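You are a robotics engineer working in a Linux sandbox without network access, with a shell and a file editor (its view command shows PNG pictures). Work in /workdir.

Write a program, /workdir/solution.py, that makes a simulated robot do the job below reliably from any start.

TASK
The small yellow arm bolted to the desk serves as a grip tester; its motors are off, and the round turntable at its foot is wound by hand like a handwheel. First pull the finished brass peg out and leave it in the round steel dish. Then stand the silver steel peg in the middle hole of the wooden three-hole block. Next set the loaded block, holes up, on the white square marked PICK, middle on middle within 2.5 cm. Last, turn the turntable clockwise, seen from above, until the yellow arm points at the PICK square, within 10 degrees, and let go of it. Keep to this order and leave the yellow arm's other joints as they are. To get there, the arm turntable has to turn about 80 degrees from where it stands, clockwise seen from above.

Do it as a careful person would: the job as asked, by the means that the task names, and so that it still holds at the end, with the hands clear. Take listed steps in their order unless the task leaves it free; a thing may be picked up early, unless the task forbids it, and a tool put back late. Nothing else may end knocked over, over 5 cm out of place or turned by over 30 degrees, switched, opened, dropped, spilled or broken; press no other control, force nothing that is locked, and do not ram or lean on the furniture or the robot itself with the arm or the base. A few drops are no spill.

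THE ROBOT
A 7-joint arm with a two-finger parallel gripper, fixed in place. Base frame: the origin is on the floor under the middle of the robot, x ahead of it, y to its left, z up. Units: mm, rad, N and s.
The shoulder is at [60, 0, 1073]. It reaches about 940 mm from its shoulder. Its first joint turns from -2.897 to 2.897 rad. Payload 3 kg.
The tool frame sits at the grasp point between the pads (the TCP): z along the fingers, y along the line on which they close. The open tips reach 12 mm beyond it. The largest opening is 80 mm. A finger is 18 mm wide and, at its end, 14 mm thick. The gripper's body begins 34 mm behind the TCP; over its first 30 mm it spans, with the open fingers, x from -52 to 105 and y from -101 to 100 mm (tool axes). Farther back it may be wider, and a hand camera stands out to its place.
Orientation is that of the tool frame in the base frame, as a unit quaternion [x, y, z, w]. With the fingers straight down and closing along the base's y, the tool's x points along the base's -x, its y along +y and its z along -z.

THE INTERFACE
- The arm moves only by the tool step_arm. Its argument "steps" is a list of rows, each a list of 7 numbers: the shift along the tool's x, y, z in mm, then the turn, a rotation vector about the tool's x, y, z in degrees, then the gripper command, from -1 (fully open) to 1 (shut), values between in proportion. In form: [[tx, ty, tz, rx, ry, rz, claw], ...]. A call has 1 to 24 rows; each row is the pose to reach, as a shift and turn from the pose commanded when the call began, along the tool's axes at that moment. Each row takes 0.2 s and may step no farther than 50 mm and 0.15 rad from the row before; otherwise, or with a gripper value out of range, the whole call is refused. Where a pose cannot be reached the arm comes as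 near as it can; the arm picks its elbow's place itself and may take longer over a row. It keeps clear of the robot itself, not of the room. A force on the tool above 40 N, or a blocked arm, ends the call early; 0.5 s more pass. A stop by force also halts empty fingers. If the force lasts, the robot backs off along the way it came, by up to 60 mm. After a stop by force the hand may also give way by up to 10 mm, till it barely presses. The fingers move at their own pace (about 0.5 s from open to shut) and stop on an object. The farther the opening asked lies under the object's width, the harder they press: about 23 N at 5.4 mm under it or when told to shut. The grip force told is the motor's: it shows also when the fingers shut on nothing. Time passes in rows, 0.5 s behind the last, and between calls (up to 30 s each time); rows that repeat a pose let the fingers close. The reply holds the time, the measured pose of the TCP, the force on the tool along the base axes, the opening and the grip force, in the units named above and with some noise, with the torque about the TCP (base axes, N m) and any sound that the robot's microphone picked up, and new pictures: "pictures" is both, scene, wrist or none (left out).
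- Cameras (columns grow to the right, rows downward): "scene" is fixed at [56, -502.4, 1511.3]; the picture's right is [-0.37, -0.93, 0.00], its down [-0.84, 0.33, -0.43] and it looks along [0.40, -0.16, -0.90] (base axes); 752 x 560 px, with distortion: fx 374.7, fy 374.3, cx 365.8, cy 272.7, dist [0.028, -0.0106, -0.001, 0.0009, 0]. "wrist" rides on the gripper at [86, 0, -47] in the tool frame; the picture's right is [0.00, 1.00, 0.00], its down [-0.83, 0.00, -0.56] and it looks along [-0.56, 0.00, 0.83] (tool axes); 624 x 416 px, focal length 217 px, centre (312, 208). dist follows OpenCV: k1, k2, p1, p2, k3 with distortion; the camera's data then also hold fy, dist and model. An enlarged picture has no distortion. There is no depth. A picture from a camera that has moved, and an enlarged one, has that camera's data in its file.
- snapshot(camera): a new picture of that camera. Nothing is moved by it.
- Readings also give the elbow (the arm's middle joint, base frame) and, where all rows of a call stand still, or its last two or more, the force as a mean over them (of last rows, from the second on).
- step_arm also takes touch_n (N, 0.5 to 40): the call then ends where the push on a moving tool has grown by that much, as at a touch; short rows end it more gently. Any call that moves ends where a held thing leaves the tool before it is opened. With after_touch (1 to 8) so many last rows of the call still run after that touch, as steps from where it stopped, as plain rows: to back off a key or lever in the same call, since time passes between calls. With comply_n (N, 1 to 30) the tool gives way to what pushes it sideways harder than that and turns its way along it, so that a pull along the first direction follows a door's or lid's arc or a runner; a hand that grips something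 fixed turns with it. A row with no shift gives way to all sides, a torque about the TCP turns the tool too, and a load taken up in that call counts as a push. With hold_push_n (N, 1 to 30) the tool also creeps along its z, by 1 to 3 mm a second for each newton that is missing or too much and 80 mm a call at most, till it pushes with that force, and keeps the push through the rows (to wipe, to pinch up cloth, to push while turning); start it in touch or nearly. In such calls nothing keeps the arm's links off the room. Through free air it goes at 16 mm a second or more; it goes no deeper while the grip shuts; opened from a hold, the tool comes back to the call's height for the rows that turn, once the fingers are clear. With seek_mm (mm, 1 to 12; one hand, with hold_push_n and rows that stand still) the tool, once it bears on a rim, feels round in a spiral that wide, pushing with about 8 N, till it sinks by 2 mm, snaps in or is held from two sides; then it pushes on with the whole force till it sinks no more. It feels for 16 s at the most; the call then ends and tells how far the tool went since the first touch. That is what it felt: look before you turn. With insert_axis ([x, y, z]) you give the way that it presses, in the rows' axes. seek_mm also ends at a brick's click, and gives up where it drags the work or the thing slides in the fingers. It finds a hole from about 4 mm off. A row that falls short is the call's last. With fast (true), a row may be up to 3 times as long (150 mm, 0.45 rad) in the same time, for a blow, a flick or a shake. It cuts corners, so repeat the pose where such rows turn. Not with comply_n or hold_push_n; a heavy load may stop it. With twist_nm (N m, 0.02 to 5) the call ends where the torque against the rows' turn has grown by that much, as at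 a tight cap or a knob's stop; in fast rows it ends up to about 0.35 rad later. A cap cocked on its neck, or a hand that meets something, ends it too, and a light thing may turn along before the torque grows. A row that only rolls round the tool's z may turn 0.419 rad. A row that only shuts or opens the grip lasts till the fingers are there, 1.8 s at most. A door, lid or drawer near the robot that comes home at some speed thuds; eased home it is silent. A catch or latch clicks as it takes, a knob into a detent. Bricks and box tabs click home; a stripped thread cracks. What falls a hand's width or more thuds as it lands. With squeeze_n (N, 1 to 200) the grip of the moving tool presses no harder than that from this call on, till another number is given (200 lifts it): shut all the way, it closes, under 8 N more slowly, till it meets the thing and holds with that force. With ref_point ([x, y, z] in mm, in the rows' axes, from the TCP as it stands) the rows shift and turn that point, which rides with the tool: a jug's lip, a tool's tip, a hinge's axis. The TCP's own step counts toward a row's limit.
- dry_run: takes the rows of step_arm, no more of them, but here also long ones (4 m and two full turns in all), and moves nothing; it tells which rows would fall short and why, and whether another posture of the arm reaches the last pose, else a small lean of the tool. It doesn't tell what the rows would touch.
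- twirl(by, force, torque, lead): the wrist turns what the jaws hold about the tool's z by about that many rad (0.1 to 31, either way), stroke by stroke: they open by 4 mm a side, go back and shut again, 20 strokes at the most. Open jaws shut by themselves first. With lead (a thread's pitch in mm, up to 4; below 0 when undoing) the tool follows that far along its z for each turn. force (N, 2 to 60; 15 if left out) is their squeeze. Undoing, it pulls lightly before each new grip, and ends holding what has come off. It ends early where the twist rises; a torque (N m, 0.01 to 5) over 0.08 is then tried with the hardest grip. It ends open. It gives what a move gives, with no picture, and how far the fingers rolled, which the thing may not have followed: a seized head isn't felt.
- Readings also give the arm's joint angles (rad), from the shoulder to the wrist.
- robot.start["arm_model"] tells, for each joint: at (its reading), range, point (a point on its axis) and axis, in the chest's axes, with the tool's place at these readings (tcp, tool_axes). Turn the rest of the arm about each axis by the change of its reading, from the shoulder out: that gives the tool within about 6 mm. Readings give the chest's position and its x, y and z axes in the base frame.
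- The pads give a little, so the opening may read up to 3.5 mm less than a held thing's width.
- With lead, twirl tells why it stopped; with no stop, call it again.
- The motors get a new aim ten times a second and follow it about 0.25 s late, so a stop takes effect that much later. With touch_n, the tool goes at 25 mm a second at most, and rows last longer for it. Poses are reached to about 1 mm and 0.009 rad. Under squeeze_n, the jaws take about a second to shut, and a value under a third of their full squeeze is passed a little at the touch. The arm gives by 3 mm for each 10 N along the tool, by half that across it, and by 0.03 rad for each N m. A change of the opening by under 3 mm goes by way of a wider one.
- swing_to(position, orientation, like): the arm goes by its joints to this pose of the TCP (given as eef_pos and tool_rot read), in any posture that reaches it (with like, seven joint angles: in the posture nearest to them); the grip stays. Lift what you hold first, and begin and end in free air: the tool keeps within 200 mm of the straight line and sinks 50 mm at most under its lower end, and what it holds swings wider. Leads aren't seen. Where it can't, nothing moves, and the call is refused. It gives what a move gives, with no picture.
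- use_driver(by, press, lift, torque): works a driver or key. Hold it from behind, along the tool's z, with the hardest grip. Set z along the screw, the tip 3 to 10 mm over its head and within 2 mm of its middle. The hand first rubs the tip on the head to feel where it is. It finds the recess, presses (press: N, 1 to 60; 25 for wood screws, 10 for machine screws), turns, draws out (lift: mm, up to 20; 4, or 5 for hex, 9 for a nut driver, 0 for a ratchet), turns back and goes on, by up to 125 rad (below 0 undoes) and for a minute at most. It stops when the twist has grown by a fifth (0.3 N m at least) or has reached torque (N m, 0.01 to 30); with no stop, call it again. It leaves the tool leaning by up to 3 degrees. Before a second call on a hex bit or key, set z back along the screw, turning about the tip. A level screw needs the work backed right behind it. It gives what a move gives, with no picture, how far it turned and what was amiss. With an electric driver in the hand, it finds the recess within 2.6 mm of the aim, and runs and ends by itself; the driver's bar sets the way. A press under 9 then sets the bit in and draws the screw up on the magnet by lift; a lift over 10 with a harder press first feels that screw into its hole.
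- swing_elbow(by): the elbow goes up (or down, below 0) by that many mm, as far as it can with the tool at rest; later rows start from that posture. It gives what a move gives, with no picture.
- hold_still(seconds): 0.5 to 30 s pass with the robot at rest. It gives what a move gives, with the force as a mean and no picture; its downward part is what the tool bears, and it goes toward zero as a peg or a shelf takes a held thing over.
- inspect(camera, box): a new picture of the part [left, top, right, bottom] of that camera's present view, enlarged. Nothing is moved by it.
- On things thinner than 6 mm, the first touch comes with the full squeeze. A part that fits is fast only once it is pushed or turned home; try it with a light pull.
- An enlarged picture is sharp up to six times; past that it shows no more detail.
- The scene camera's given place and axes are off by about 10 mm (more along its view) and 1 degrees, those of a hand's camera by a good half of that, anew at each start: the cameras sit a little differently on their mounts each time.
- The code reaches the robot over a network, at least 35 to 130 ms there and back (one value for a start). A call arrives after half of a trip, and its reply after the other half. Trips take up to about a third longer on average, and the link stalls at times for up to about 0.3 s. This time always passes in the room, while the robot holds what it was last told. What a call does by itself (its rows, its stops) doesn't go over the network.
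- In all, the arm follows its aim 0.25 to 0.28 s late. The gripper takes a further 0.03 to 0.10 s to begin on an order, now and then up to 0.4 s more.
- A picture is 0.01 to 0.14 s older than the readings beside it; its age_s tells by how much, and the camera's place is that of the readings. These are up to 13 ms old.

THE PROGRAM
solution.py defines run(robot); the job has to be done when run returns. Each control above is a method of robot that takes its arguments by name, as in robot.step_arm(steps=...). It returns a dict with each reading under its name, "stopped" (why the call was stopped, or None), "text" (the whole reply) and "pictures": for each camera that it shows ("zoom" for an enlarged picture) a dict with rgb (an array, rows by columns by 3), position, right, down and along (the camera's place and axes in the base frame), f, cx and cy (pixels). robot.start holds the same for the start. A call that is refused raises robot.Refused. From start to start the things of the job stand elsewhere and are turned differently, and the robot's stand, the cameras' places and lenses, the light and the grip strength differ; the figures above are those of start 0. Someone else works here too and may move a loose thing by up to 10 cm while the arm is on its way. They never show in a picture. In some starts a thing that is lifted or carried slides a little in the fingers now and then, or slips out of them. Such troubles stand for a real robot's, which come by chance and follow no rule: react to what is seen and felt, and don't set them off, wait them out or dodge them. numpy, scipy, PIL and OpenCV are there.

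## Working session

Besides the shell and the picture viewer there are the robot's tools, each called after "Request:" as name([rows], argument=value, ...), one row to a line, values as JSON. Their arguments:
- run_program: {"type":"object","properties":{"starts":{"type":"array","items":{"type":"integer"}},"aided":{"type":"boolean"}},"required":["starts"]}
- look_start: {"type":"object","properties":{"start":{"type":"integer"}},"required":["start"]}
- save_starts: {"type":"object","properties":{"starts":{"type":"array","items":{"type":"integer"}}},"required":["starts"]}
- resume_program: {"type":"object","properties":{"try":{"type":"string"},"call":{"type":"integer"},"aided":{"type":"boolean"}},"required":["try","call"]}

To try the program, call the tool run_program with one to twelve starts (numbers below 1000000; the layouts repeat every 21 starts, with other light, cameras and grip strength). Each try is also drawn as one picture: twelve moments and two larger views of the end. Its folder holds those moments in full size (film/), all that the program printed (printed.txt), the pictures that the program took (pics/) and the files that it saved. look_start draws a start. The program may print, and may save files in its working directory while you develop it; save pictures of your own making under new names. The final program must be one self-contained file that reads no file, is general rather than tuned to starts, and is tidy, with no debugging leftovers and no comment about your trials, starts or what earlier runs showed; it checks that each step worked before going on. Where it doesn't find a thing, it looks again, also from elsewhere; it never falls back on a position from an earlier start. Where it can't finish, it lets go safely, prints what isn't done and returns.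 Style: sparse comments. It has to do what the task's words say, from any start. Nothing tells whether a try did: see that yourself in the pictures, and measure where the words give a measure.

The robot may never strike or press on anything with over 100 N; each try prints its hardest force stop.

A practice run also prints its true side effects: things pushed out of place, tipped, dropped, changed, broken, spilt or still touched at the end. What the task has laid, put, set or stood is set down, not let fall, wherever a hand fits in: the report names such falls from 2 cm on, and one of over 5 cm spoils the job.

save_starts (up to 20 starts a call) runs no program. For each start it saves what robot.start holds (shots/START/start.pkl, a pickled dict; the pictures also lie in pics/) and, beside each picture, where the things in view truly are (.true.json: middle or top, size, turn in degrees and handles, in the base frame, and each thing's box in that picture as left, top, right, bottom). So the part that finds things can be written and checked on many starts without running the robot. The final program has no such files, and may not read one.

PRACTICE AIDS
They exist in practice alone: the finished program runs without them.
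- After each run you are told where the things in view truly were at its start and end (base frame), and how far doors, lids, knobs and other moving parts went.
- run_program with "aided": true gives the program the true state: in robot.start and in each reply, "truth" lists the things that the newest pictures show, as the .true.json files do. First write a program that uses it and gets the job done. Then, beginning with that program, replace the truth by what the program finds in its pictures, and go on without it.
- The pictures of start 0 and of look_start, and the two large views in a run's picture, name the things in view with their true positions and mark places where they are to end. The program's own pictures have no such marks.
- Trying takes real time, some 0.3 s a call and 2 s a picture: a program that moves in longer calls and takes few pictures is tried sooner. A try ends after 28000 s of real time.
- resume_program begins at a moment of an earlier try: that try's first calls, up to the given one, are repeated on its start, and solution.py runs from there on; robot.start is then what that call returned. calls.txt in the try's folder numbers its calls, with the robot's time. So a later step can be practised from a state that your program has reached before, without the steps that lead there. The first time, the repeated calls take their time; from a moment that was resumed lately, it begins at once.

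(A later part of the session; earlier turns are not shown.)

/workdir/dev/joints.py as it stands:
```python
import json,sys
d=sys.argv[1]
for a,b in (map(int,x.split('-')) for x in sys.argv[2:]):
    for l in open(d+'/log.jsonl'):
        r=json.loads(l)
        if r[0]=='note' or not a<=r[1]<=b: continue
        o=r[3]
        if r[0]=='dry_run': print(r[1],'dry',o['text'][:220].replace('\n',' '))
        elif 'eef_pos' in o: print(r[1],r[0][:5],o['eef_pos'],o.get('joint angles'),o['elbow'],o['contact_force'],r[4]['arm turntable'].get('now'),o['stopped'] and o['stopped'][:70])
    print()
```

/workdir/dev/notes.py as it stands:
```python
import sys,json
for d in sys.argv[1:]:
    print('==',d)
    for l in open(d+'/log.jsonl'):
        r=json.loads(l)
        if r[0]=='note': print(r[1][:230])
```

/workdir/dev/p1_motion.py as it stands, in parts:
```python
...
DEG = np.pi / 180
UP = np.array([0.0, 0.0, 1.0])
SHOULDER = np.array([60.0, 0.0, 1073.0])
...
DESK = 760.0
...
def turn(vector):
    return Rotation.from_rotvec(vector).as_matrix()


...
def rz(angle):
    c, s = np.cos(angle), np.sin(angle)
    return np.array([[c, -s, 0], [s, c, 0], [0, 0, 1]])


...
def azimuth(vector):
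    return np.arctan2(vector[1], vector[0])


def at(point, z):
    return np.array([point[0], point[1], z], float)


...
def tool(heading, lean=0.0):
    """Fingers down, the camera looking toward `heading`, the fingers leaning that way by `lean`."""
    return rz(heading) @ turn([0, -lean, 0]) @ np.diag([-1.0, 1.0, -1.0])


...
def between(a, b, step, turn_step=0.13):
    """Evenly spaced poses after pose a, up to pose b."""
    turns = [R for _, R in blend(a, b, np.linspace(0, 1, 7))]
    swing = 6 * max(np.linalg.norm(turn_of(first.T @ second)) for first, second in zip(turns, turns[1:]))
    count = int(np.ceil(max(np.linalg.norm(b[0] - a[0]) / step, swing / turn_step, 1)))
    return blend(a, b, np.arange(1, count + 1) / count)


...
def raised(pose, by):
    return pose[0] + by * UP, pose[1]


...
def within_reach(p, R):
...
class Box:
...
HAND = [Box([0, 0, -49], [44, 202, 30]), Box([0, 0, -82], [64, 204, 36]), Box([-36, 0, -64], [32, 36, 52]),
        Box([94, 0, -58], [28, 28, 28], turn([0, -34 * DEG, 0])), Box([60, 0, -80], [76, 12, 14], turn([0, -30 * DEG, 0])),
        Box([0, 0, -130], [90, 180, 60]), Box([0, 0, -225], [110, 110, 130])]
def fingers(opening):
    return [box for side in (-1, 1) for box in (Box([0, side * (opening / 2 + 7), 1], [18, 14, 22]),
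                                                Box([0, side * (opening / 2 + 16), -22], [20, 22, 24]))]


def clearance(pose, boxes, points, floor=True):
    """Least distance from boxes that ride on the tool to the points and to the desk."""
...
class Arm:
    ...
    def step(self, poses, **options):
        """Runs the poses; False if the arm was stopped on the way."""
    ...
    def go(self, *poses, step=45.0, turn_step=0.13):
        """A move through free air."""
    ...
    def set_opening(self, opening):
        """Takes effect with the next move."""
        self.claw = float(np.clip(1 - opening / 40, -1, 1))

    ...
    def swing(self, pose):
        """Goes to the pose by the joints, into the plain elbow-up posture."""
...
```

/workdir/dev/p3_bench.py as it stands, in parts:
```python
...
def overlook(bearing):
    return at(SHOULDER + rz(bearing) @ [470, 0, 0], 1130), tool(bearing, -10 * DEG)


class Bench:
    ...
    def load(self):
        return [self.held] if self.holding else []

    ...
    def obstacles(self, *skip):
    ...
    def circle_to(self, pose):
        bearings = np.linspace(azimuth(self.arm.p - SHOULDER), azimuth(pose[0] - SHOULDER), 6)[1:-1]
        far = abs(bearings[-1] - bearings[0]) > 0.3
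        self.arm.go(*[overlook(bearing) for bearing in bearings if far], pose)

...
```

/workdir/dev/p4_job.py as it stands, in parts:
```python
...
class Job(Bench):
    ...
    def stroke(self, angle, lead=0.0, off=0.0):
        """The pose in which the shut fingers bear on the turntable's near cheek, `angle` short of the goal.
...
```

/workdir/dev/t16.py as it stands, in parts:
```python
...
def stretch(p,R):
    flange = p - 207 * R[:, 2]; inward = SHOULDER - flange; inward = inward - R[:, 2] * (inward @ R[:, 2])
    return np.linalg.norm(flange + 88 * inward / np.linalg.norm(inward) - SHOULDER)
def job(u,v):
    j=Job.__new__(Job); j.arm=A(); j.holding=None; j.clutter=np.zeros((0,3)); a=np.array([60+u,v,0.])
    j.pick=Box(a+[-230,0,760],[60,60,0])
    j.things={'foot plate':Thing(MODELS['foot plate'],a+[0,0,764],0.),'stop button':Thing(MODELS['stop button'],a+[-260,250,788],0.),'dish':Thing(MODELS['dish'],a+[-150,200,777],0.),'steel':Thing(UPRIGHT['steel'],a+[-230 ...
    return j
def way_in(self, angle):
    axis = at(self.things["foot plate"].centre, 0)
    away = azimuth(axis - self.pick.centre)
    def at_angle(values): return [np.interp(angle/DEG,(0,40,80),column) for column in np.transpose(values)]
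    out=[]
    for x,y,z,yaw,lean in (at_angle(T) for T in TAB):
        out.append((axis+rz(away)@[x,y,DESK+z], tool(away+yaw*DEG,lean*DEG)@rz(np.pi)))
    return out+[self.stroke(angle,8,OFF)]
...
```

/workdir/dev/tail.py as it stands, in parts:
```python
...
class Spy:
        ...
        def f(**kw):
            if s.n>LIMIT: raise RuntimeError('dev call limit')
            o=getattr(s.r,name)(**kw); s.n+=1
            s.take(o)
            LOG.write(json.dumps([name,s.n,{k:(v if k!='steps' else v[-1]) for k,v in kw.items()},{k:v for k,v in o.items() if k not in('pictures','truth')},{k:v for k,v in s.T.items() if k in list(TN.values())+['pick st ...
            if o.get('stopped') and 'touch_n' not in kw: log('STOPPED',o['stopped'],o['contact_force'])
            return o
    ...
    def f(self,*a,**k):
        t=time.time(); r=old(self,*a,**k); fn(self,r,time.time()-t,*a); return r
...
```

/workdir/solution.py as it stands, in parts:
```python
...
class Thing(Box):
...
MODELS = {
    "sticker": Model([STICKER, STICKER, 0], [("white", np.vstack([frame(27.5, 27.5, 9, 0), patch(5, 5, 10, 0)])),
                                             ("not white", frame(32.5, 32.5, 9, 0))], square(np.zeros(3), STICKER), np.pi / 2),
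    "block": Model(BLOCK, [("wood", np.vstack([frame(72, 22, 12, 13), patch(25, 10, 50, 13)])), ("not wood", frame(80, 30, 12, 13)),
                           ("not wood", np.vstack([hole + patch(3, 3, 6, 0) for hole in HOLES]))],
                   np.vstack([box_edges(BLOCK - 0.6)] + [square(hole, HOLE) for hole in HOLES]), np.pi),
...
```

```bash
cd /workdir; for s in 23 24 27 34 37; do python3 dev/notes.py runs/013_start$s | grep -E "==|wind|STOPPED|!!|END"; done; python3 dev/joints.py runs/013_start24 152-175 | cut -c1-190; python3 dev/joints.py runs/013_start37 190-215 | cut -c1-190
```

```text
== runs/013_start23
[143] >> wind
[180] END [ 744.3  -36.3 1088.3] 1.8
== runs/013_start24
[134] >> wind
[171] END [ 744.7  -37.5 1088.4] 0.8
== runs/013_start27
[138] >> wind
[174] END [ 751.8   20.3 1087.4] 2.7
== runs/013_start34
[116] !! move_block Retry('the block has left the fingers')
[162] >> wind
[164] STOPPED stopped in row 9: the arm was blocked (forearm on something outside); the commanded pose is now the measured one [-0.4, -0.7, 0.2]
[164] !! wind Retry('a move was stopped: stopped in row 9: the arm was blocked (forearm on something outside); the commanded pose is now the measured one')
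[181] >> wind
[198] >> wind
[202] STOPPED stopped in row 4: the arm was blocked; the commanded pose is now the measured one [0.1, 0.0, 0.9]
[249] >> wind
[285] END [ -42.9 -731.3 1088.4] 1.2
== runs/013_start37
[120] STOPPED stopped in row 7: the held thing left the tool; the commanded pose is now the measured one [0.1, 0.4, 0.0]
[120] !! move_block Retry('a move was stopped: stopped in row 7: the held thing left the tool; the commanded pose is now the measured one')
[168] >> wind
[187] >> wind
[221] END [ 430.9 -583.2 1088.6] 1.2
152 step_ [850.5, 102.6, 851.9] [0.262, 1.014, 0.059, 1.33, -1.754, 1.094, -1.192] [358.5, 87.1, 1170.2] [-6.4, -10.6, -7.4] 10.9 None
153 step_ [855.5, 108.0, 852.2] [0.271, 1.044, 0.063, 1.281, -1.737, 1.115, -1.227] [362.6, 88.7, 1157.6] [-8.7, -9.8, -5.8] 1.8 None
154 step_ [855.4, 107.8, 852.4] [0.272, 1.044, 0.061, 1.283, -1.737, 1.117, -1.227] [362.6, 88.7, 1157.6] [-4.2, -7.5, -6.3] 0.8 None
155 step_ [848.1, 106.9, 852.8] [0.276, 1.021, 0.059, 1.321, -1.735, 1.122, -1.213] [359.3, 91.4, 1166.6] [0.6, 0.7, -0.6] 0.8 None
156 step_ [846.0, 138.5, 863.7] [0.312, 1.025, 0.075, 1.288, -1.7, 1.161, -1.248] [358.1, 99.0, 1167.1] [-0.3, 0.9, -0.6] 0.8 None
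157 step_ [676.9, 250.4, 988.0] [0.063, 0.349, 0.419, 1.951, -1.016, 0.721, -1.504] [234.0, 44.3, 1341.7] [-0.1, 0.0, -0.2] 0.8 None
158 dry every row is in reach
159 step_ [559.8, 19.2, 1120.7] [-0.216, -0.147, 0.265, 2.089, -0.031, 1.253, -0.63] [97.6, 13.3, 1399.1] [1.1, -0.2, -0.3] 0.8 None
160 step_ [553.1, 4.4, 1120.5] [-0.236, -0.145, 0.251, 2.084, -0.021, 1.293, -0.546] [94.5, 10.7, 1397.0] [0.6, 1.1, 0.0] 0.8 None
161 step_ [553.1, 4.0, 1120.6] [-0.236, -0.147, 0.251, 2.086, -0.021, 1.292, -0.545] [94.5, 10.7, 1397.0] [0.7, 0.0, 0.8] 0.8 None
163 dry every row is in reach
164 step_ [572.7, 184.4, 1095.6] [-0.133, -0.009, 0.456, 2.009, 0.075, 1.173, 1.121] [136.5, 25.0, 1389.7] [-0.5, 0.2, 0.1] 0.8 None
165 step_ [572.8, 184.1, 1095.7] [-0.133, -0.01, 0.456, 2.009, 0.075, 1.173, 1.119] [136.5, 25.0, 1389.7] [0.4, -0.3, -0.6] 0.8 None
167 dry every row is in reach
168 step_ [715.8, -0.1, 1097.5] [-0.426, 0.342, 0.515, 1.595, -0.223, 1.234, -1.511] [234.8, -32.7, 1345.9] [-0.9, 0.3, 0.4] 0.8 None
169 step_ [744.8, -37.5, 1088.5] [-0.464, 0.45, 0.536, 1.478, -0.307, 1.246, -2.018] [258.3, -52.0, 1326.2] [-1.3, -1.0, 0.2] 0.8 None
170 step_ [744.7, -37.5, 1088.4] [-0.464, 0.45, 0.536, 1.48, -0.307, 1.244, -2.016] [258.3, -52.0, 1326.2] [-0.4, -0.1, -0.1] 0.8 None

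190 step_ [627.7, -656.7, 844.9] [-0.78, 1.164, -0.131, 0.998, -2.761, 0.344, -0.204] [281.2, -236.0, 1122.9] [0.3, 0.2, -0.5] 80.0 None
191 step_ [634.6, -654.0, 846.3] [-0.77, 1.171, -0.134, 0.988, -2.738, 0.351, -0.22] [280.8, -233.2, 1122.7] [0.3, -0.5, -0.2] 80.0 None
192 step_ [634.9, -648.0, 846.3] [-0.761, 1.15, -0.136, 1.025, -2.738, 0.358, -0.216] [286.6, -229.6, 1128.8] [0.1, 0.4, -0.1] 80.0 None
193 step_ [634.2, -644.3, 846.0] [-0.726, 1.134, -0.178, 1.066, -2.559, 0.393, -0.325] [286.4, -223.4, 1136.3] [-0.7, -3.5, -0.5] 80.0 None
194 step_ [633.7, -640.5, 846.0] [-0.695, 1.122, -0.199, 1.108, -2.372, 0.452, -0.442] [294.0, -213.6, 1136.1] [-4.3, -8.5, 0.7] 80.0 None
195 step_ [635.1, -632.2, 846.5] [-0.665, 1.101, -0.204, 1.159, -2.206, 0.52, -0.553] [299.9, -207.2, 1144.3] [-6.4, -8.8, -0.4] 73.5 None
196 step_ [638.0, -625.5, 847.0] [-0.648, 1.094, -0.197, 1.178, -2.091, 0.569, -0.661] [302.5, -207.0, 1147.3] [-12.2, -8.2, 2.8] 65.3 None
197 step_ [641.4, -620.1, 847.3] [-0.63, 1.098, -0.187, 1.18, -1.984, 0.634, -0.77] [307.4, -202.9, 1145.3] [-17.0, -4.1, 4.2] 59.1 None
198 step_ [645.9, -614.3, 848.0] [-0.62, 1.105, -0.169, 1.171, -1.892, 0.686, -0.887] [309.6, -196.4, 1143.4] [-21.1, 1.6, 5.1] 51.1 None
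199 step_ [651.1, -611.2, 848.0] [-0.606, 1.122, -0.162, 1.148, -1.843, 0.738, -0.972] [315.3, -193.1, 1138.9] [-18.4, 2.4, 2.8] 47.0 None
200 step_ [653.8, -608.5, 848.9] [-0.604, 1.131, -0.147, 1.129, -1.777, 0.775, -1.084] [316.4, -192.4, 1131.6] [-19.3, 1.7, 0.9] 42.0 None
201 step_ [659.7, -604.4, 849.4] [-0.592, 1.148, -0.138, 1.101, -1.738, 0.817, -1.166] [319.7, -188.4, 1128.9] [-16.4, 0.6, -1.2] 32.0 None
202 step_ [665.4, -601.4, 850.2] [-0.592, 1.162, -0.126, 1.073, -1.705, 0.836, -1.239] [322.6, -187.4, 1125.2] [-15.3, 1.0, -3.2] 23.1 None
203 step_ [669.1, -600.6, 850.3] [-0.586, 1.178, -0.12, 1.047, -1.686, 0.859, -1.264] [323.6, -186.6, 1117.7] [-13.4, 3.1, -4.9] 18.0 None
204 step_ [673.2, -599.5, 850.8] [-0.586, 1.196, -0.112, 1.014, -1.662, 0.874, -1.312] [326.7, -189.7, 1113.5] [-13.7, 4.6, -7.4] 11.9 None
205 step_ [680.1, -599.0, 851.3] [-0.585, 1.23, -0.099, 0.953, -1.634, 0.902, -1.374] [329.5, -184.4, 1103.4] [-13.0, 2.8, -8.6] 2.7 None
206 step_ [680.6, -599.2, 853.7] [-0.585, 1.232, -0.098, 0.948, -1.628, 0.908, -1.37] [329.5, -184.4, 1103.4] [-10.2, 0.8, -8.4] 1.2 None
207 step_ [674.4, -594.6, 853.1] [-0.572, 1.192, -0.113, 1.021, -1.649, 0.902, -1.319] [325.0, -180.9, 1117.1] [0.1, 0.2, -0.4] 1.2 None
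208 step_ [696.2, -571.5, 862.6] [-0.539, 1.187, -0.094, 1.005, -1.613, 0.939, -1.361] [332.2, -172.0, 1112.7] [0.1, 0.5, 0.9] 1.2 None
209 step_ [654.5, -375.0, 988.7] [-0.749, 0.408, 0.241, 1.864, -0.946, 0.583, -1.721] [217.1, -123.4, 1332.2] [0.5, 1.0, -0.2] 1.2 None
210 dry every row is in reach
211 step_ [389.8, -486.9, 1117.6] [-0.991, 0.133, 0.045, 1.768, -0.094, 1.307, -0.901] [130.7, -98.1, 1374.6] [-0.2, -0.3, 0.2] 1.2 None
212 step_ [389.3, -486.3, 1117.6] [-0.991, 0.129, 0.045, 1.772, -0.098, 1.306, -0.902] [130.2, -101.1, 1377.5] [-0.5, -0.4, 0.6] 1.2 None
214 dry every row is in reach
215 step_ [508.0, -346.3, 1096.4] [-0.773, 0.07, 0.103, 1.902, 0.042, 1.225, 0.728] [141.9, -67.5, 1383.4] [1.0, -0.4, 0.2] 1.2 None
```

```bash
cd /workdir; cat dev/layouts.py | head -40; python3 dev/layouts.py 2>&1 | head -30 | cut -c1-220
```

```text
import json,glob,pickle,numpy as np
def truth(s):
    T={}
    for f in glob.glob(f'shots/{s}/pics/*.true.json'):
        for t in json.load(open(f))['things']:
            T[t['name']]=t
    return T
if __name__=='__main__':
  for s in range(21):
    T=truth(s); st=pickle.load(open(f'shots/{s}/start.pkl','rb'))
    def pol(n):
        if n not in T: return '    --     '
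        p=np.array(T[n].get('centre',T[n].get('top')))[:2]-[60,0]
        return '%4.0f@%5.0f '%(np.hypot(*p),np.degrees(np.arctan2(p[1],p[0])))
    e=np.array(st['eef_pos']); 
    print('%2d'%s,'tt',pol('arm turntable'),'pick',pol('pick sticker'),'blk',pol('peg block'),'st',pol('steel peg'),'dish',pol('steel parts dish'),'eef',np.round(e),np.round(st['tool_rot'],2), np.round(st['joint angles'],1)[:3])
 0 tt  900@  -92  pick  671@  -93  blk  766@  -85  st  576@  -70  dish  793@  -71  eef [ 338. -348. 1080.] [0. 1. 0. 0.] [ 0.  -0.5 -0.8]
 1 tt  844@    5  pick  615@    7  blk  494@   30  st  571@   33  dish  770@   25  eef [ 306.  377. 1112.] [0. 1. 0. 0.] [ 1.1 -0.3 -0.1]
 2 tt  844@    5  pick  615@    7  blk  486@   17  st  571@   33  dish  715@   21  eef [ 489. -181. 1084.] [0. 1. 0. 0.] [ 0.1 -0.3 -0.5]
 3 tt  844@    5  pick  615@    7  blk  472@   12  st  571@   33  dish  745@   24  eef [ 352. -166. 1095.] [0. 1. 0. 0.] [-0.4 -0.7 -0.1]
 4 tt  850@    9  pick  624@   12  blk  741@   13  st  600@   37  dish  772@   26  eef [ 347.  340. 1090.] [0. 1. 0. 0.] [ 0.9 -0.3  0. ]
 5 tt  899@    8  pick  673@   11  blk  617@    0  st  641@   34  dish  778@   21  eef [ 502.  221. 1016.] [0. 1. 0. 0.] [ 0.5 -0.1  0. ]
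 6 tt  850@    9  pick  624@   12  blk  511@   40  st  600@   37  dish  792@   28  eef [ 398.   62. 1093.] [0. 1. 0. 0.] [ 0.2 -0.7  0. ]
 7 tt  899@    8  pick  673@   11  blk  491@   40  st  641@   34  dish  811@   22  eef [ 403.  389. 1019.] [0. 1. 0. 0.] [ 0.8 -0.   0. ]
 8 tt  844@    5  pick  615@    7  blk  719@   18  st  571@   33  dish  783@   29  eef [ 414.  253. 1060.] [0. 1. 0. 0.] [ 0.6 -0.3  0. ]
 9 tt  891@    2  pick  661@    3  blk  560@    8  st  590@   26  dish  780@   21  eef [ 436.  302. 1095.] [0. 1. 0. 0.] [ 0.7 -0.2  0. ]
10 tt  844@    5  pick  615@    7  blk  532@   39  st  571@   33  dish  770@   25  eef [ 367.  358. 1047.] [0. 1. 0. 0.] [ 0.9 -0.2  0. ]
11 tt  844@    5  pick  615@    7  blk  439@    3  st  571@   33  dish  729@   20  eef [ 330.  452. 1095.] [0. 1. 0. 0.] [ 1.  -0.1  0. ]
12 tt  899@    8  pick  673@   11  blk  600@   26  st  641@   34  dish  821@   27  eef [ 438.   18. 1047.] [0. 1. 0. 0.] [ 0.  -0.5  0. ]
13 tt  900@  -89  pick  670@  -88  blk  409@  -94  st  595@  -65  dish  793@  -70  eef [  84. -387. 1063.] [0. 1. 0. 0.] [-1.5 -0.5 -0. ]
14 tt  894@    5  pick  665@    7  blk  579@   14  st  614@   30  dish  798@   20  eef [ 428.  -39. 1101.] [0. 1. 0. 0.] [-0.1 -0.6 -0. ]
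15 tt  894@    5  pick  665@    7  blk  394@   30  st  614@   30  dish  816@   23  eef [ 436. -186. 1007.] [0. 1. 0. 0.] [ 0.1 -0.4 -0.6]
16 tt  908@  -46  pick  678@  -46  blk  471@  -62  st  589@  -23  dish  770@  -32  eef [ 341. -345. 1046.] [0. 1. 0. 0.] [ 0.2 -0.5 -1. ]
17 tt  899@    8  pick  673@   11  blk  478@   44  st  641@   34  dish  792@   23  eef [ 380.  -40. 1089.] [0. 1. 0. 0.] [ 0.1 -0.8 -0.2]
18 tt  844@    5  pick  615@    7  blk  480@   15  st  571@   33  dish  733@   21  eef [ 363.  322. 1059.] [0. 1. 0. 0.] [ 0.8 -0.3  0. ]
19 tt  841@    2  pick  611@    3  blk  310@    4  st  546@   28  dish  722@   18  eef [ 387.  136. 1087.] [0. 1. 0. 0.] [ 0.5 -0.6 -0.1]
20 tt  899@    8  pick  673@   11  blk  603@   25  st  641@   34  dish  816@   23  eef [ 262.  372. 1032.] [0. 1. 0. 0.] [ 1.1 -0.3  0. ]
```

```bash
cd /workdir; cat > dev/exp2.py <<'E'

# ===== experiment: ways in
np.set_printoptions(precision=2,suppress=True,linewidth=200)
V={
 'old':[(-265,10,205,-26,17),(-190,40,170,-26,52)],
 'a':[(-265,40,205,-47,17),(-190,40,170,-47,66),(-125,-10,125,-28,76)],
 'b':[(-265,60,205,-55,25),(-170,40,160,-47,76)],
 'c':[(-265,60,215,-60,25),(-200,60,180,-55,70),(-125,-10,125,-28,78)],
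}
def run(robot):
    j=Job(robot); arm=j.arm; J={}
    old=arm.read
    def read(r): J['q']=np.array(r['joint angles']); J['e']=r['elbow']; old(r)
    arm.read=read
    arm.set_opening(80); arm.swing(overlook(azimuth(arm.p-SHOULDER)))
    T={t['name']:t for t in robot.start['truth']}
    K=np.array(T['pick sticker']['top']); A=np.array(T['arm turntable']['pivot'])
    j.pick=Box(K,[60,60,0]); j.things={'foot plate':Thing(MODELS['foot plate'],at(A,764),0.)}
    away=azimuth(A-K); home=overlook(azimuth(K-SHOULDER)); j.circle_to(home); arm.set_opening(0)
    for n,S in V.items():
        way=[(at(A,DESK)+rz(away)@s[:3],tool(away+s[3]*DEG,s[4]*DEG)@rz(np.pi)) for s in S]+[j.stroke(80*DEG,8,32)]
        print(n)
        try:
            arm.go(raised(way[0],60))
            for k,w in enumerate(way+way[-2::-1]):
                arm.go(w); print('   ',k,J['q'],J['e'][2])
        except Retry as e:
            print('   ',e,J['q'],J['e'][2]); arm.step(between(arm.aim,(arm.aim[0]+rz(away)@[-100,0,100],arm.aim[1]),30))
        arm.step(between(arm.aim,(at(arm.aim[0],1090),arm.aim[1]),40)); arm.aim=arm.pose; arm.swing(home)
E
cat dev/p1_motion.py dev/p2_core.py dev/p2_things.py dev/p3_bench.py dev/p4_job.py dev/exp2.py > solution.py; python3 - <<'E'
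import json
for s in (0,13,16,9,19,5):
    print(s,[t['name'] for t in json.load(open(f'shots/{s}/pics/000_scene.true.json'))['things'] if t['name'] in('pick sticker','arm turntable')])
E
```

```text
0 ['pick sticker', 'arm turntable']
13 ['pick sticker', 'arm turntable']
16 ['pick sticker', 'arm turntable']
9 ['pick sticker', 'arm turntable']
19 ['pick sticker', 'arm turntable']
5 ['pick sticker', 'arm turntable']
```

Request:
run_program(starts=[13,16,9,5], aided=true)

```text
start 13: the program ran to its end; ended at 80 s after 39 calls; force stops 0; side effects: none; picture: runs/014_start13/film.png
truly, at the start (base frame, mm): brass peg middle [85.0, -408.0, 796.0], turned 180.0 degrees; steel parts dish middle [333.0, -745.0, 777.0], turned -70.0 degrees; steel peg middle [310.0, -540.0, 790.0], turned 180.0 degrees; peg hole b top [35.0, -408.0, 766.0], turned 180.0 degrees; peg block middle [35.0, -408.0, 773.0], turned 180.0 degrees; pick sticker top [80.0, -670.0, 760.0], turned 180.0 degrees; arm turntable middle [80.0, -900.0, 852.0], turned to 80.0 degrees (shut 0.0, open 90.0); test cube middle [-20.0, -555.0, 772.0], turned 171.0 degrees; test cube middle [-92.0, -563.0, 772.0], turned -175.0 degrees; test cube middle [-164.0, -555.0, 772.0], turned -161.0 degrees; emergency stop knob middle [330.0, -640.0, 836.0], slid to 0.0 (shut 0.0, open 7.0)
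truly, at the end (base frame, mm): brass peg middle [85.0, -408.0, 796.0], turned 180.0 degrees; steel parts dish middle [333.0, -745.0, 777.0], turned -70.0 degrees; steel peg middle [310.0, -540.0, 790.0], turned 180.0 degrees; peg hole b top [35.0, -408.0, 766.0], turned 180.0 degrees; peg block middle [35.0, -408.0, 773.0], turned 180.0 degrees; pick sticker top [80.0, -670.0, 760.0], turned 180.0 degrees; arm turntable middle [80.0, -900.0, 852.0], turned to 80.0 degrees (shut 0.0, open 90.0); test cube middle [-14.0, -549.0, 772.0], turned 169.0 degrees; test cube middle [-92.0, -563.0, 772.0], turned -175.0 degrees; emergency stop knob middle [330.0, -640.0, 836.0], slid to 0.0 (shut 0.0, open 7.0); test cube middle [-164.0, -555.0, 772.0], turned -161.0 degrees; forearm link middle [-79.0, -872.0, 998.0], turned to 55.0 degrees (shut 0.0, open 120.0)
truly, parts that move: arm turntable turns from 0 (shut) to 90 (open) degrees: 80 at the start, 80 to 80 on the way, 80 at the end; emergency stop knob slides from 0 (shut) to 7 (open) mm: 0 at the start, 0 to 0 on the way, 0 at the end; upper arm link turns from 0 (shut) to 85 (open) degrees: 35 at the start, 35 to 35 on the way, 35 at the end; forearm link turns from 0 (shut) to 120 (open) degrees: 55 at the start, 55 to 55 on the way, 55 at the end; left gripper jaw slides from 0 (shut) to 21 (open) mm: 0 at the start, 0 to 0 on the way, 0 at the end; arm wrist link turns from 0 (shut) to 90 (open) degrees: 90 at the start, 90 to 90 on the way, 90 at the end; right gripper jaw slides from 0 (shut) to 21 (open) mm: 0 at the start, 0 to 0 on the way, 0 at the end; bench scale tare button slides from 0 (shut) to 2 (open) mm: -0 at the start, -0 to -0 on the way, -0 at the end
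old
    0 [-1.45  0.28 -0.06  2.06 -0.26  0.55 -2.41] 1355.2
    1 [-0.77  0.71 -0.87  1.87 -1.3   0.04 -1.12] 1275.4
    2 [-0.87  1.71 -1.33  1.46  0.05 -0.56 -1.65] 1006.8
    3 [-0.58  0.86 -1.03  2.   -0.51 -0.12 -1.73] 1246.3
    4 [-1.25  0.29 -0.26  2.06 -0.14  0.55 -2.5 ] 1349.7
a
    0 [-1.42  0.32 -0.02  1.98 -0.37  0.7  -1.92] 1347.6
    1 [-1.    0.62 -0.39  1.81 -1.47  0.77 -0.85] 1286.9
    2 [-1.08  0.85 -0.5   1.61 -2.12  0.55 -0.37] 1229.3
    3 [-1.29  1.01 -0.39  1.32 -2.73  0.44  0.02] 1177.7
    4 [-1.06  0.87 -0.53  1.6  -2.11  0.55 -0.36] 1220.8
    5 [-0.94  0.64 -0.46  1.81 -1.44  0.73 -0.85] 1281.6
    6 [-1.38  0.31 -0.07  1.99 -0.35  0.69 -1.94] 1347.7
b
    0 [-1.38  0.33  0.01  1.97 -0.6   0.76 -1.56] 1344.9
    1 [-1.03  0.72 -0.33  1.72 -1.61  0.92 -0.73] 1258.0
    2 [-1.36  0.99 -0.3   1.33 -2.72  0.46 -0.08] 1178.5
    3 [-1.01  0.72 -0.36  1.72 -1.61  0.9  -0.72] 1258.9
    4 [-1.33  0.33 -0.05  1.97 -0.58  0.73 -1.58] 1342.7
c
    0 [-1.38  0.32  0.01  1.93 -0.59  0.82 -1.5 ] 1344.5
    1 [-1.04  0.63 -0.24  1.75 -1.4   1.03 -0.84] 1280.6
    2 [-1.18  0.82 -0.36  1.62 -2.19  0.66 -0.39] 1231.5
    3 [-1.36  0.98 -0.29  1.34 -2.74  0.46 -0.06] 1184.3
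    4 [-1.16  0.83 -0.39  1.62 -2.18  0.65 -0.38] 1232.0
    5 [-1.03  0.64 -0.26  1.75 -1.39  1.02 -0.86] 1279.4
    6 [-1.33  0.33 -0.03  1.93 -0.56  0.82 -1.51] 1344.7

start 16: the program ran to its end; ended at 83 s after 39 calls; force stops 0; side effects: none; picture: runs/014_start16/film.png
truly, at the start (base frame, mm): brass peg middle [317.0, -380.0, 796.0], turned -135.0 degrees; steel parts dish middle [714.0, -407.0, 777.0], turned -29.0 degrees; steel peg middle [601.0, -233.0, 790.0], turned -135.0 degrees; peg hole b top [281.0, -416.0, 766.0], turned -135.0 degrees; peg block middle [281.0, -416.0, 773.0], turned -135.0 degrees; pick sticker top [530.0, -488.0, 760.0], turned -135.0 degrees; arm turntable middle [693.0, -651.0, 852.0], turned to 80.0 degrees (shut 0.0, open 90.0); test cube middle [378.0, -477.0, 772.0], turned -144.0 degrees; test cube middle [333.0, -534.0, 772.0], turned -130.0 degrees; test cube middle [276.0, -579.0, 772.0], turned -116.0 degrees; emergency stop knob middle [686.0, -290.0, 836.0], slid to 0.0 (shut 0.0, open 7.0); test cube middle [231.0, -636.0, 772.0], turned -102.0 degrees
truly, at the end (base frame, mm): brass peg middle [317.0, -380.0, 796.0], turned -135.0 degrees; steel parts dish middle [714.0, -407.0, 777.0], turned -29.0 degrees; steel peg middle [601.0, -233.0, 790.0], turned -135.0 degrees; peg hole b top [281.0, -416.0, 766.0], turned -135.0 degrees; peg block middle [281.0, -416.0, 773.0], turned -135.0 degrees; pick sticker top [530.0, -488.0, 760.0], turned -135.0 degrees; arm turntable middle [693.0, -651.0, 852.0], turned to 80.0 degrees (shut 0.0, open 90.0); test cube middle [378.0, -477.0, 772.0], turned -144.0 degrees; test cube middle [333.0, -534.0, 772.0], turned -130.0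 degrees; emergency stop knob middle [686.0, -290.0, 836.0], slid to 0.0 (shut 0.0, open 7.0); test cube middle [276.0, -579.0, 772.0], turned -116.0 degrees
truly, parts that move: arm turntable turns from 0 (shut) to 90 (open) degrees: 80 at the start, 80 to 80 on the way, 80 at the end; emergency stop knob slides from 0 (shut) to 7 (open) mm: 0 at the start, 0 to 0 on the way, 0 at the end; forearm link turns from 0 (shut) to 120 (open) degrees: 55 at the start, 55 to 55 on the way, 55 at the end; upper arm link turns from 0 (shut) to 85 (open) degrees: 35 at the start, 35 to 35 on the way, 35 at the end; left gripper jaw slides from 0 (shut) to 21 (open) mm: 0 at the start, 0 to 0 on the way, 0 at the end
old
    0 [-0.76  0.3  -0.02  2.04 -0.24  0.55 -2.49] 1352.3
    1 [-0.1   0.7  -0.81  1.83 -1.35  0.03 -1.13] 1279.7
    2 [-0.61  1.03 -0.32  1.26 -2.79  0.42  0.  ] 1168.3
    3 [-0.11  0.68 -0.78  1.83 -1.43  0.04 -1.06] 1281.7
    4 [-0.83  0.3   0.05  2.04 -0.27  0.55 -2.47] 1352.2
a
    0 [-0.76  0.33  0.06  1.97 -0.41  0.7  -1.95] 1345.7
    1 [-0.31  0.61 -0.35  1.8  -1.53  0.74 -0.84] 1285.2
    2 [-0.4   0.85 -0.44  1.58 -2.21  0.56 -0.35] 1224.5
    3 [-0.61  1.02 -0.31  1.27 -2.81  0.43  0.01] 1173.2
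    4 [-0.38  0.86 -0.46  1.57 -2.2   0.55 -0.35] 1222.6
    5 [-0.27  0.63 -0.4   1.8  -1.51  0.71 -0.84] 1283.3
    6 [-0.71  0.33  0.    1.97 -0.38  0.69 -1.97] 1345.6
b
    0 [-0.67  0.34  0.02  1.96 -0.61  0.73 -1.61] 1345.4
    1 [-0.35  0.71 -0.27  1.71 -1.69  0.91 -0.71] 1258.7
    2 [-0.67  1.01 -0.23  1.28 -2.8   0.44 -0.07] 1174.4
    3 [-0.32  0.71 -0.31  1.72 -1.68  0.89 -0.71] 1262.7
    4 [-0.65  0.34  0.    1.96 -0.61  0.73 -1.61] 1341.8
c
    0 [-0.68  0.34  0.04  1.92 -0.59  0.81 -1.54] 1343.7
    1 [-0.37  0.62 -0.17  1.76 -1.49  1.02 -0.84] 1284.5
    2 [-0.49  0.83 -0.31  1.6  -2.27  0.66 -0.38] 1228.0
    3 [-0.68  1.01 -0.22  1.28 -2.82  0.45 -0.07] 1176.2
    4 [-0.47  0.83 -0.33  1.59 -2.25  0.65 -0.38] 1229.6
    5 [-0.34  0.62 -0.22  1.76 -1.47  1.   -0.84] 1285.2
    6 [-0.66  0.33  0.02  1.93 -0.59  0.8  -1.55] 1346.6

start 9: the program ran to its end; ended at 78 s after 39 calls; force stops 0; side effects: none; picture: runs/014_start9/film.png
truly, at the start (base frame, mm): brass peg middle [615.0, 128.0, 796.0], turned -90.0 degrees; steel parts dish middle [787.0, 282.0, 777.0], turned 58.0 degrees; steel peg middle [590.0, 260.0, 790.0], turned -90.0 degrees; peg hole b top [615.0, 78.0, 766.0], turned -90.0 degrees; peg block middle [615.0, 78.0, 773.0], turned -90.0 degrees; pick sticker top [720.0, 30.0, 760.0], turned -90.0 degrees; arm turntable middle [950.0, 30.0, 852.0], turned to 80.0 degrees (shut 0.0, open 90.0); emergency stop knob middle [690.0, 280.0, 836.0], slid to 0.0 (shut 0.0, open 7.0)
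truly, at the end (base frame, mm): brass peg middle [615.0, 128.0, 796.0], turned -90.0 degrees; steel parts dish middle [787.0, 282.0, 777.0], turned 58.0 degrees; steel peg middle [590.0, 260.0, 790.0], turned -90.0 degrees; peg hole b top [615.0, 78.0, 766.0], turned -90.0 degrees; peg block middle [615.0, 78.0, 773.0], turned -90.0 degrees; pick sticker top [720.0, 30.0, 760.0], turned -90.0 degrees; arm turntable middle [950.0, 30.0, 852.0], turned to 80.0 degrees (shut 0.0, open 90.0); test cube middle [598.0, -65.0, 772.0], turned -101.0 degrees; test cube middle [613.0, -142.0, 772.0], turned -85.0 degrees; emergency stop knob middle [690.0, 280.0, 836.0], slid to 0.0 (shut 0.0, open 7.0); test cube middle [605.0, -214.0, 772.0], turned -71.0 degrees; forearm link middle [922.0, -129.0, 998.0], turned to 55.0 degrees (shut 0.0, open 120.0)
truly, parts that move: arm turntable turns from 0 (shut) to 90 (open) degrees: 80 at the start, 80 to 80 on the way, 80 at the end; emergency stop knob slides from 0 (shut) to 7 (open) mm: 0 at the start, 0 to 0 on the way, 0 at the end; forearm link turns from 0 (shut) to 120 (open) degrees: 55 at the start, 55 to 55 on the way, 55 at the end; upper arm link turns from 0 (shut) to 85 (open) degrees: 35 at the start, 35 to 35 on the way, 35 at the end; left gripper jaw slides from 0 (shut) to 21 (open) mm: 0 at the start, 0 to 0 on the way, 0 at the end; arm wrist link turns from 0 (shut) to 90 (open) degrees: 90 at the start, 90 to 90 on the way, 90 at the end; bench scale tare button slides from 0 (shut) to 2 (open) mm: -0 at the start, -0 to -0 on the way, -0 at the end
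old
    0 [ 0.34  0.26 -0.26  2.11 -0.17  0.53 -2.46] 1359.1
    1 [ 0.99  0.81 -1.04  1.99 -0.79 -0.07 -1.49] 1259.5
    2 [ 0.74  1.72 -1.33  1.48  0.06 -0.55 -1.65] 1007.7
    3 [ 1.05  0.86 -1.06  2.04 -0.46 -0.11 -1.76] 1250.2
    4 [ 0.4   0.27 -0.33  2.11 -0.13  0.52 -2.49] 1356.9
a
    0 [ 0.1   0.3   0.05  2.   -0.4   0.71 -1.88] 1348.6
    1 [ 0.52  0.59 -0.3   1.83 -1.51  0.82 -0.83] 1294.1
    2 [ 0.44  0.79 -0.4   1.68 -2.15  0.63 -0.4 ] 1240.3
    3 [ 0.25  0.96 -0.32  1.4  -2.72  0.49 -0.06] 1190.3
    4 [ 0.44  0.81 -0.41  1.65 -2.15  0.62 -0.4 ] 1237.5
    5 [ 0.53  0.59 -0.32  1.83 -1.5   0.81 -0.83] 1291.7
    6 [ 0.13  0.29  0.02  2.01 -0.4   0.71 -1.87] 1350.9
b
    0 [ 0.15  0.31  0.06  1.99 -0.62  0.77 -1.53] 1348.6
    1 [ 0.48  0.69 -0.24  1.74 -1.66  0.98 -0.72] 1261.9
    2 [ 0.19  0.95 -0.24  1.4  -2.72  0.5  -0.12] 1195.1
    3 [ 0.52  0.68 -0.28  1.77 -1.65  0.96 -0.71] 1268.8
    4 [ 0.2   0.32  0.02  1.99 -0.62  0.76 -1.52] 1349.2
c
    0 [ 0.18  0.31  0.04  1.96 -0.59  0.83 -1.48] 1350.0
    1 [ 0.46  0.6  -0.13  1.78 -1.45  1.09 -0.83] 1287.8
    2 [ 0.35  0.78 -0.27  1.68 -2.21  0.72 -0.41] 1241.6
    3 [ 0.18  0.94 -0.22  1.4  -2.72  0.51 -0.14] 1193.0
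    4 [ 0.35  0.79 -0.28  1.67 -2.2   0.72 -0.42] 1240.4
    5 [ 0.48  0.61 -0.16  1.77 -1.43  1.08 -0.84] 1285.5
    6 [ 0.16  0.31  0.06  1.96 -0.6   0.83 -1.48] 1349.5

start 5: the program ran to its end; ended at 74 s after 38 calls; force stops 0; side effects: none; picture: runs/014_start5/film.png
truly, at the start (base frame, mm): brass peg middle [677.0, 55.0, 796.0], turned -90.0 degrees; steel parts dish middle [786.0, 279.0, 777.0], turned -91.0 degrees; steel peg middle [590.0, 360.0, 790.0], turned -90.0 degrees; peg hole b top [677.0, 5.0, 766.0], turned -90.0 degrees; peg block middle [677.0, 5.0, 773.0], turned -90.0 degrees; pick sticker top [720.0, 130.0, 760.0], turned -90.0 degrees; arm turntable middle [950.0, 130.0, 852.0], turned to 80.0 degrees (shut 0.0, open 90.0); emergency stop knob middle [690.0, 380.0, 836.0], slid to 0.0 (shut 0.0, open 7.0); test cube middle [605.0, 30.0, 772.0], turned -99.0 degrees; test cube middle [613.0, -42.0, 772.0], turned -85.0 degrees; test cube middle [605.0, -114.0, 772.0], turned -71.0 degrees
truly, at the end (base frame, mm): brass peg middle [677.0, 55.0, 796.0], turned -90.0 degrees; steel parts dish middle [786.0, 279.0, 777.0], turned -91.0 degrees; steel peg middle [590.0, 360.0, 790.0], turned -90.0 degrees; peg hole b top [677.0, 5.0, 766.0], turned -90.0 degrees; peg block middle [677.0, 5.0, 773.0], turned -90.0 degrees; pick sticker top [720.0, 130.0, 760.0], turned -90.0 degrees; arm turntable middle [950.0, 130.0, 852.0], turned to 80.0 degrees (shut 0.0, open 90.0); test cube middle [605.0, 30.0, 772.0], turned -99.0 degrees; test cube middle [613.0, -42.0, 772.0], turned -85.0 degrees; test cube middle [605.0, -114.0, 772.0], turned -71.0 degrees; forearm link middle [922.0, -29.0, 998.0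], turned to 55.0 degrees (shut 0.0, open 120.0); emergency stop knob middle [690.0, 380.0, 836.0], slid to 0.0 (shut 0.0, open 7.0)
truly, parts that move: arm turntable turns from 0 (shut) to 90 (open) degrees: 80 at the start, 80 to 80 on the way, 80 at the end; emergency stop knob slides from 0 (shut) to 7 (open) mm: 0 at the start, 0 to 0 on the way, 0 at the end; forearm link turns from 0 (shut) to 120 (open) degrees: 55 at the start, 55 to 55 on the way, 55 at the end; left gripper jaw slides from 0 (shut) to 21 (open) mm: 0 at the start, 0 to 0 on the way, 0 at the end; upper arm link turns from 0 (shut) to 85 (open) degrees: 35 at the start, 35 to 35 on the way, 35 at the end; arm wrist link turns from 0 (shut) to 90 (open) degrees: 90 at the start, 90 to 90 on the way, 90 at the end; right gripper jaw slides from 0 (shut) to 21 (open) mm: 0 at the start, 0 to 0 on the way, 0 at the end; bench scale tare button slides from 0 (shut) to 2 (open) mm: -0 at the start, -0 to -0 on the way, -0 at the end
old
    0 [ 0.33  0.3  -0.08  2.02 -0.3   0.6  -2.21] 1350.1
    1 [ 0.82  0.63 -0.64  1.84 -1.2   0.3  -1.19] 1288.5
    2 [ 0.61  1.09 -0.65  1.32 -2.39  0.36 -0.03] 1158.5
    3 [ 0.8   0.64 -0.61  1.82 -1.19  0.32 -1.21] 1283.6
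    4 [ 0.32  0.3  -0.08  2.02 -0.29  0.61 -2.22] 1350.3
a
    0 [ 0.29  0.36  0.03  1.9  -0.39  0.8  -1.74] 1338.9
    1 [ 0.65  0.67 -0.28  1.7  -1.33  0.95 -0.91] 1270.4
    2 [ 0.6   0.85 -0.42  1.6  -1.9   0.66 -0.55] 1224.8
    3 [ 0.45  1.   -0.41  1.36 -2.44  0.47 -0.2 ] 1177.4
    4 [ 0.62  0.85 -0.44  1.6  -1.89  0.67 -0.55] 1225.0
    5 [ 0.67  0.67 -0.31  1.71 -1.33  0.93 -0.9 ] 1274.4
    6 [ 0.28  0.36  0.04  1.9  -0.41  0.8  -1.74] 1339.5
b
    0 [ 0.3   0.4   0.09  1.84 -0.61  0.89 -1.41] 1332.1
    1 [ 0.62  0.77 -0.22  1.6  -1.49  1.08 -0.81] 1243.7
    2 [ 0.39  0.97 -0.32  1.38 -2.43  0.5  -0.28] 1188.4
    3 [ 0.65  0.78 -0.26  1.6  -1.47  1.06 -0.81] 1241.5
    4 [ 0.32  0.39  0.06  1.86 -0.6   0.87 -1.42] 1333.8
c
    0 [ 0.31  0.4   0.09  1.81 -0.58  0.96 -1.36] 1331.9
    1 [ 0.62  0.72 -0.15  1.6  -1.29  1.2  -0.89] 1257.4
    2 [ 0.53  0.83 -0.32  1.61 -1.97  0.75 -0.54] 1227.5
    3 [ 0.38  0.98 -0.32  1.37 -2.44  0.5  -0.26] 1184.8
    4 [ 0.54  0.84 -0.33  1.59 -1.96  0.75 -0.55] 1223.1
    5 [ 0.64  0.71 -0.18  1.6  -1.28  1.19 -0.9 ] 1259.7
    6 [ 0.33  0.4   0.07  1.81 -0.58  0.95 -1.36] 1329.9
```

```bash
cd /workdir; cat > dev/t24.py <<'E'
exec(open('dev/t16.py').read().split("if __name__")[0])
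from panda import frames
def q6(p,R):
    # angle between forearm and tool with the elbow straight up
    flange=p-207*R[:,2]; W=flange
    for _ in range(20):
        d=W-SHOULDER; L=np.linalg.norm(d); a,b=326.6,392.8
        c=np.clip((a*a+L*L-b*b)/(2*a*L),-1,1); n=UP-d*(d@UP)/L**2; n/=np.linalg.norm(n)
        E=SHOULDER+a*(c*d/L+np.sqrt(1-c*c)*n); f=(W-E)/b; side=np.cross(d,UP); side/=np.linalg.norm(side); f=turn(side*-0.2117)@f
        o=f-R[:,2]*(f@R[:,2]); o/=np.linalg.norm(o); W=flange-88*o
    return np.arccos(f@R[:,2]),np.linalg.norm(W-SHOULDER)
TAB=[[(-230,170,230,-45,35),(-250,130,220,-52,28),(-265,60,205,-55,25)],[(-100,140,150,-40,72),(-150,110,160,-45,74),(-170,40,160,-47,76)]]
OFF=32
B=HAND+fingers(0)
for u,v in((890,130),(840,80),(900,-20),(908,-16)):
    j=job(u,v); print(u,v)
    for th in (90,80,60,40,20,10,0):
        j.heading=np.pi+th*DEG; P=j.obstacles(); w=way_in(j,th*DEG); w2=w+[j.stroke(th*DEG,8)]
        print('  ',th,'clear',[round(min(clearance(q,B,P) for q in between(a,b,10))) for a,b in zip(w,w2[1:])],round(clearance(w[0],B,P)),'stretch',[round(max(stretch(*q) for q in between(a,b,10))) for a,b in zip(w,w2[1:])],'q6',[round(min(q6(*q)[0] for q in between(a,b,10)),2) for a,b in zip(w,w2[1:])],[round(max(q6(*q)[1] for q in between(a,b,10))) for a,b in zip(w,w2[1:])],round(q6(*j.stroke(th*DEG))[1]),within_reach(*w[0]))
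E
python3 dev/t24.py | sed 's/np.float64//g'
```

```text
890 130
   90 clear [68, 14, 0] 139 stretch [587, 629, 663] q6 [(0.86), (0.59), (0.51)] [608, 647, 677] 678 True
   80 clear [68, 13, 1] 139 stretch [587, 624, 657] q6 [(0.86), (0.61), (0.54)] [608, 642, 672] 674 True
   60 clear [66, 14, 2] 158 stretch [609, 624, 650] q6 [(0.91), (0.82), (0.78)] [627, 643, 665] 670 True
   40 clear [68, 14, 1] 151 stretch [631, 649, 663] q6 [(0.97), (0.99), (0.95)] [647, 663, 676] 682 True
   20 clear [66, 13, 0] 136 stretch [654, 681, 683] q6 [(0.98), (1.1), (1.06)] [666, 691, 692] 699 True
   10 clear [65, 12, 0] 116 stretch [665, 696, 695] q6 [(0.98), (1.12), (1.09)] [676, 703, 702] 706 True
   0 clear [38, 10, -1] 91 stretch [676, 712, 709] q6 [(0.98), (1.1), (1.11)] [686, 716, 714] 714 True
840 80
   90 clear [68, 14, 0] 139 stretch [522, 581, 614] q6 [(0.77), (0.68), (0.62)] [550, 597, 629] 629 True
   80 clear [68, 13, 1] 139 stretch [522, 575, 608] q6 [(0.77), (0.7), (0.64)] [550, 592, 623] 625 True
   60 clear [66, 14, 2] 158 stretch [542, 567, 595] q6 [(0.82), (0.86), (0.82)] [568, 591, 616] 620 True
   40 clear [68, 14, 1] 151 stretch [564, 588, 605] q6 [(0.87), (1.0), (0.96)] [587, 610, 625] 631 True
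   20 clear [66, 13, 0] 136 stretch [587, 618, 622] q6 [(0.88), (1.08), (1.05)] [608, 636, 640] 647 True
   10 clear [65, 12, 0] 116 stretch [598, 633, 632] q6 [(0.88), (1.09), (1.07)] [618, 649, 648] 654 True
   0 clear [38, 10, -1] 91 stretch [609, 648, 646] q6 [(0.89), (1.07), (1.09)] [628, 662, 660] 662 True
900 -20
   90 clear [68, 14, 0] 139 stretch [549, 649, 682] q6 [(0.68), (0.48), (0.38)] [575, 659, 691] 690 True
   80 clear [68, 13, 1] 139 stretch [549, 641, 675] q6 [(0.68), (0.51), (0.41)] [575, 652, 684] 685 True
   60 clear [66, 14, 2] 158 stretch [564, 619, 650] q6 [(0.72), (0.69), (0.63)] [589, 639, 666] 669 True
   40 clear [68, 14, 1] 151 stretch [580, 629, 650] q6 [(0.76), (0.85), (0.8)] [603, 647, 665] 671 True
   20 clear [66, 13, 0] 136 stretch [603, 651, 661] q6 [(0.76), (0.94), (0.9)] [624, 666, 674] 681 True
   10 clear [65, 12, 0] 116 stretch [615, 664, 667] q6 [(0.76), (0.95), (0.93)] [634, 677, 680] 686 True
   0 clear [38, 10, -1] 91 stretch [627, 678, 677] q6 [(0.76), (0.93), (0.95)] [645, 688, 687] 693 True
908 -16
   90 clear [68, 14, 0] 139 stretch [557, 656, 689] q6 [(0.69), (0.46), (0.35)] [583, 666, 698] 697 True
   80 clear [68, 13, 1] 139 stretch [557, 648, 682] q6 [(0.69), (0.49), (0.38)] [583, 659, 691] 692 True
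   60 clear [66, 14, 2] 158 stretch [573, 627, 657] q6 [(0.73), (0.68), (0.62)] [596, 646, 673] 676 True
   40 clear [68, 14, 1] 151 stretch [589, 637, 658] q6 [(0.77), (0.84), (0.79)] [611, 654, 672] 678 True
   20 clear [66, 13, 0] 136 stretch [612, 660, 669] q6 [(0.77), (0.94), (0.9)] [632, 673, 681] 688 True
   10 clear [65, 12, 0] 116 stretch [624, 672, 675] q6 [(0.77), (0.95), (0.92)] [642, 684, 687] 693 True
   0 clear [38, 10, -1] 91 stretch [636, 686, 685] q6 [(0.77), (0.93), (0.94)] [652, 695, 695] 699 True
```

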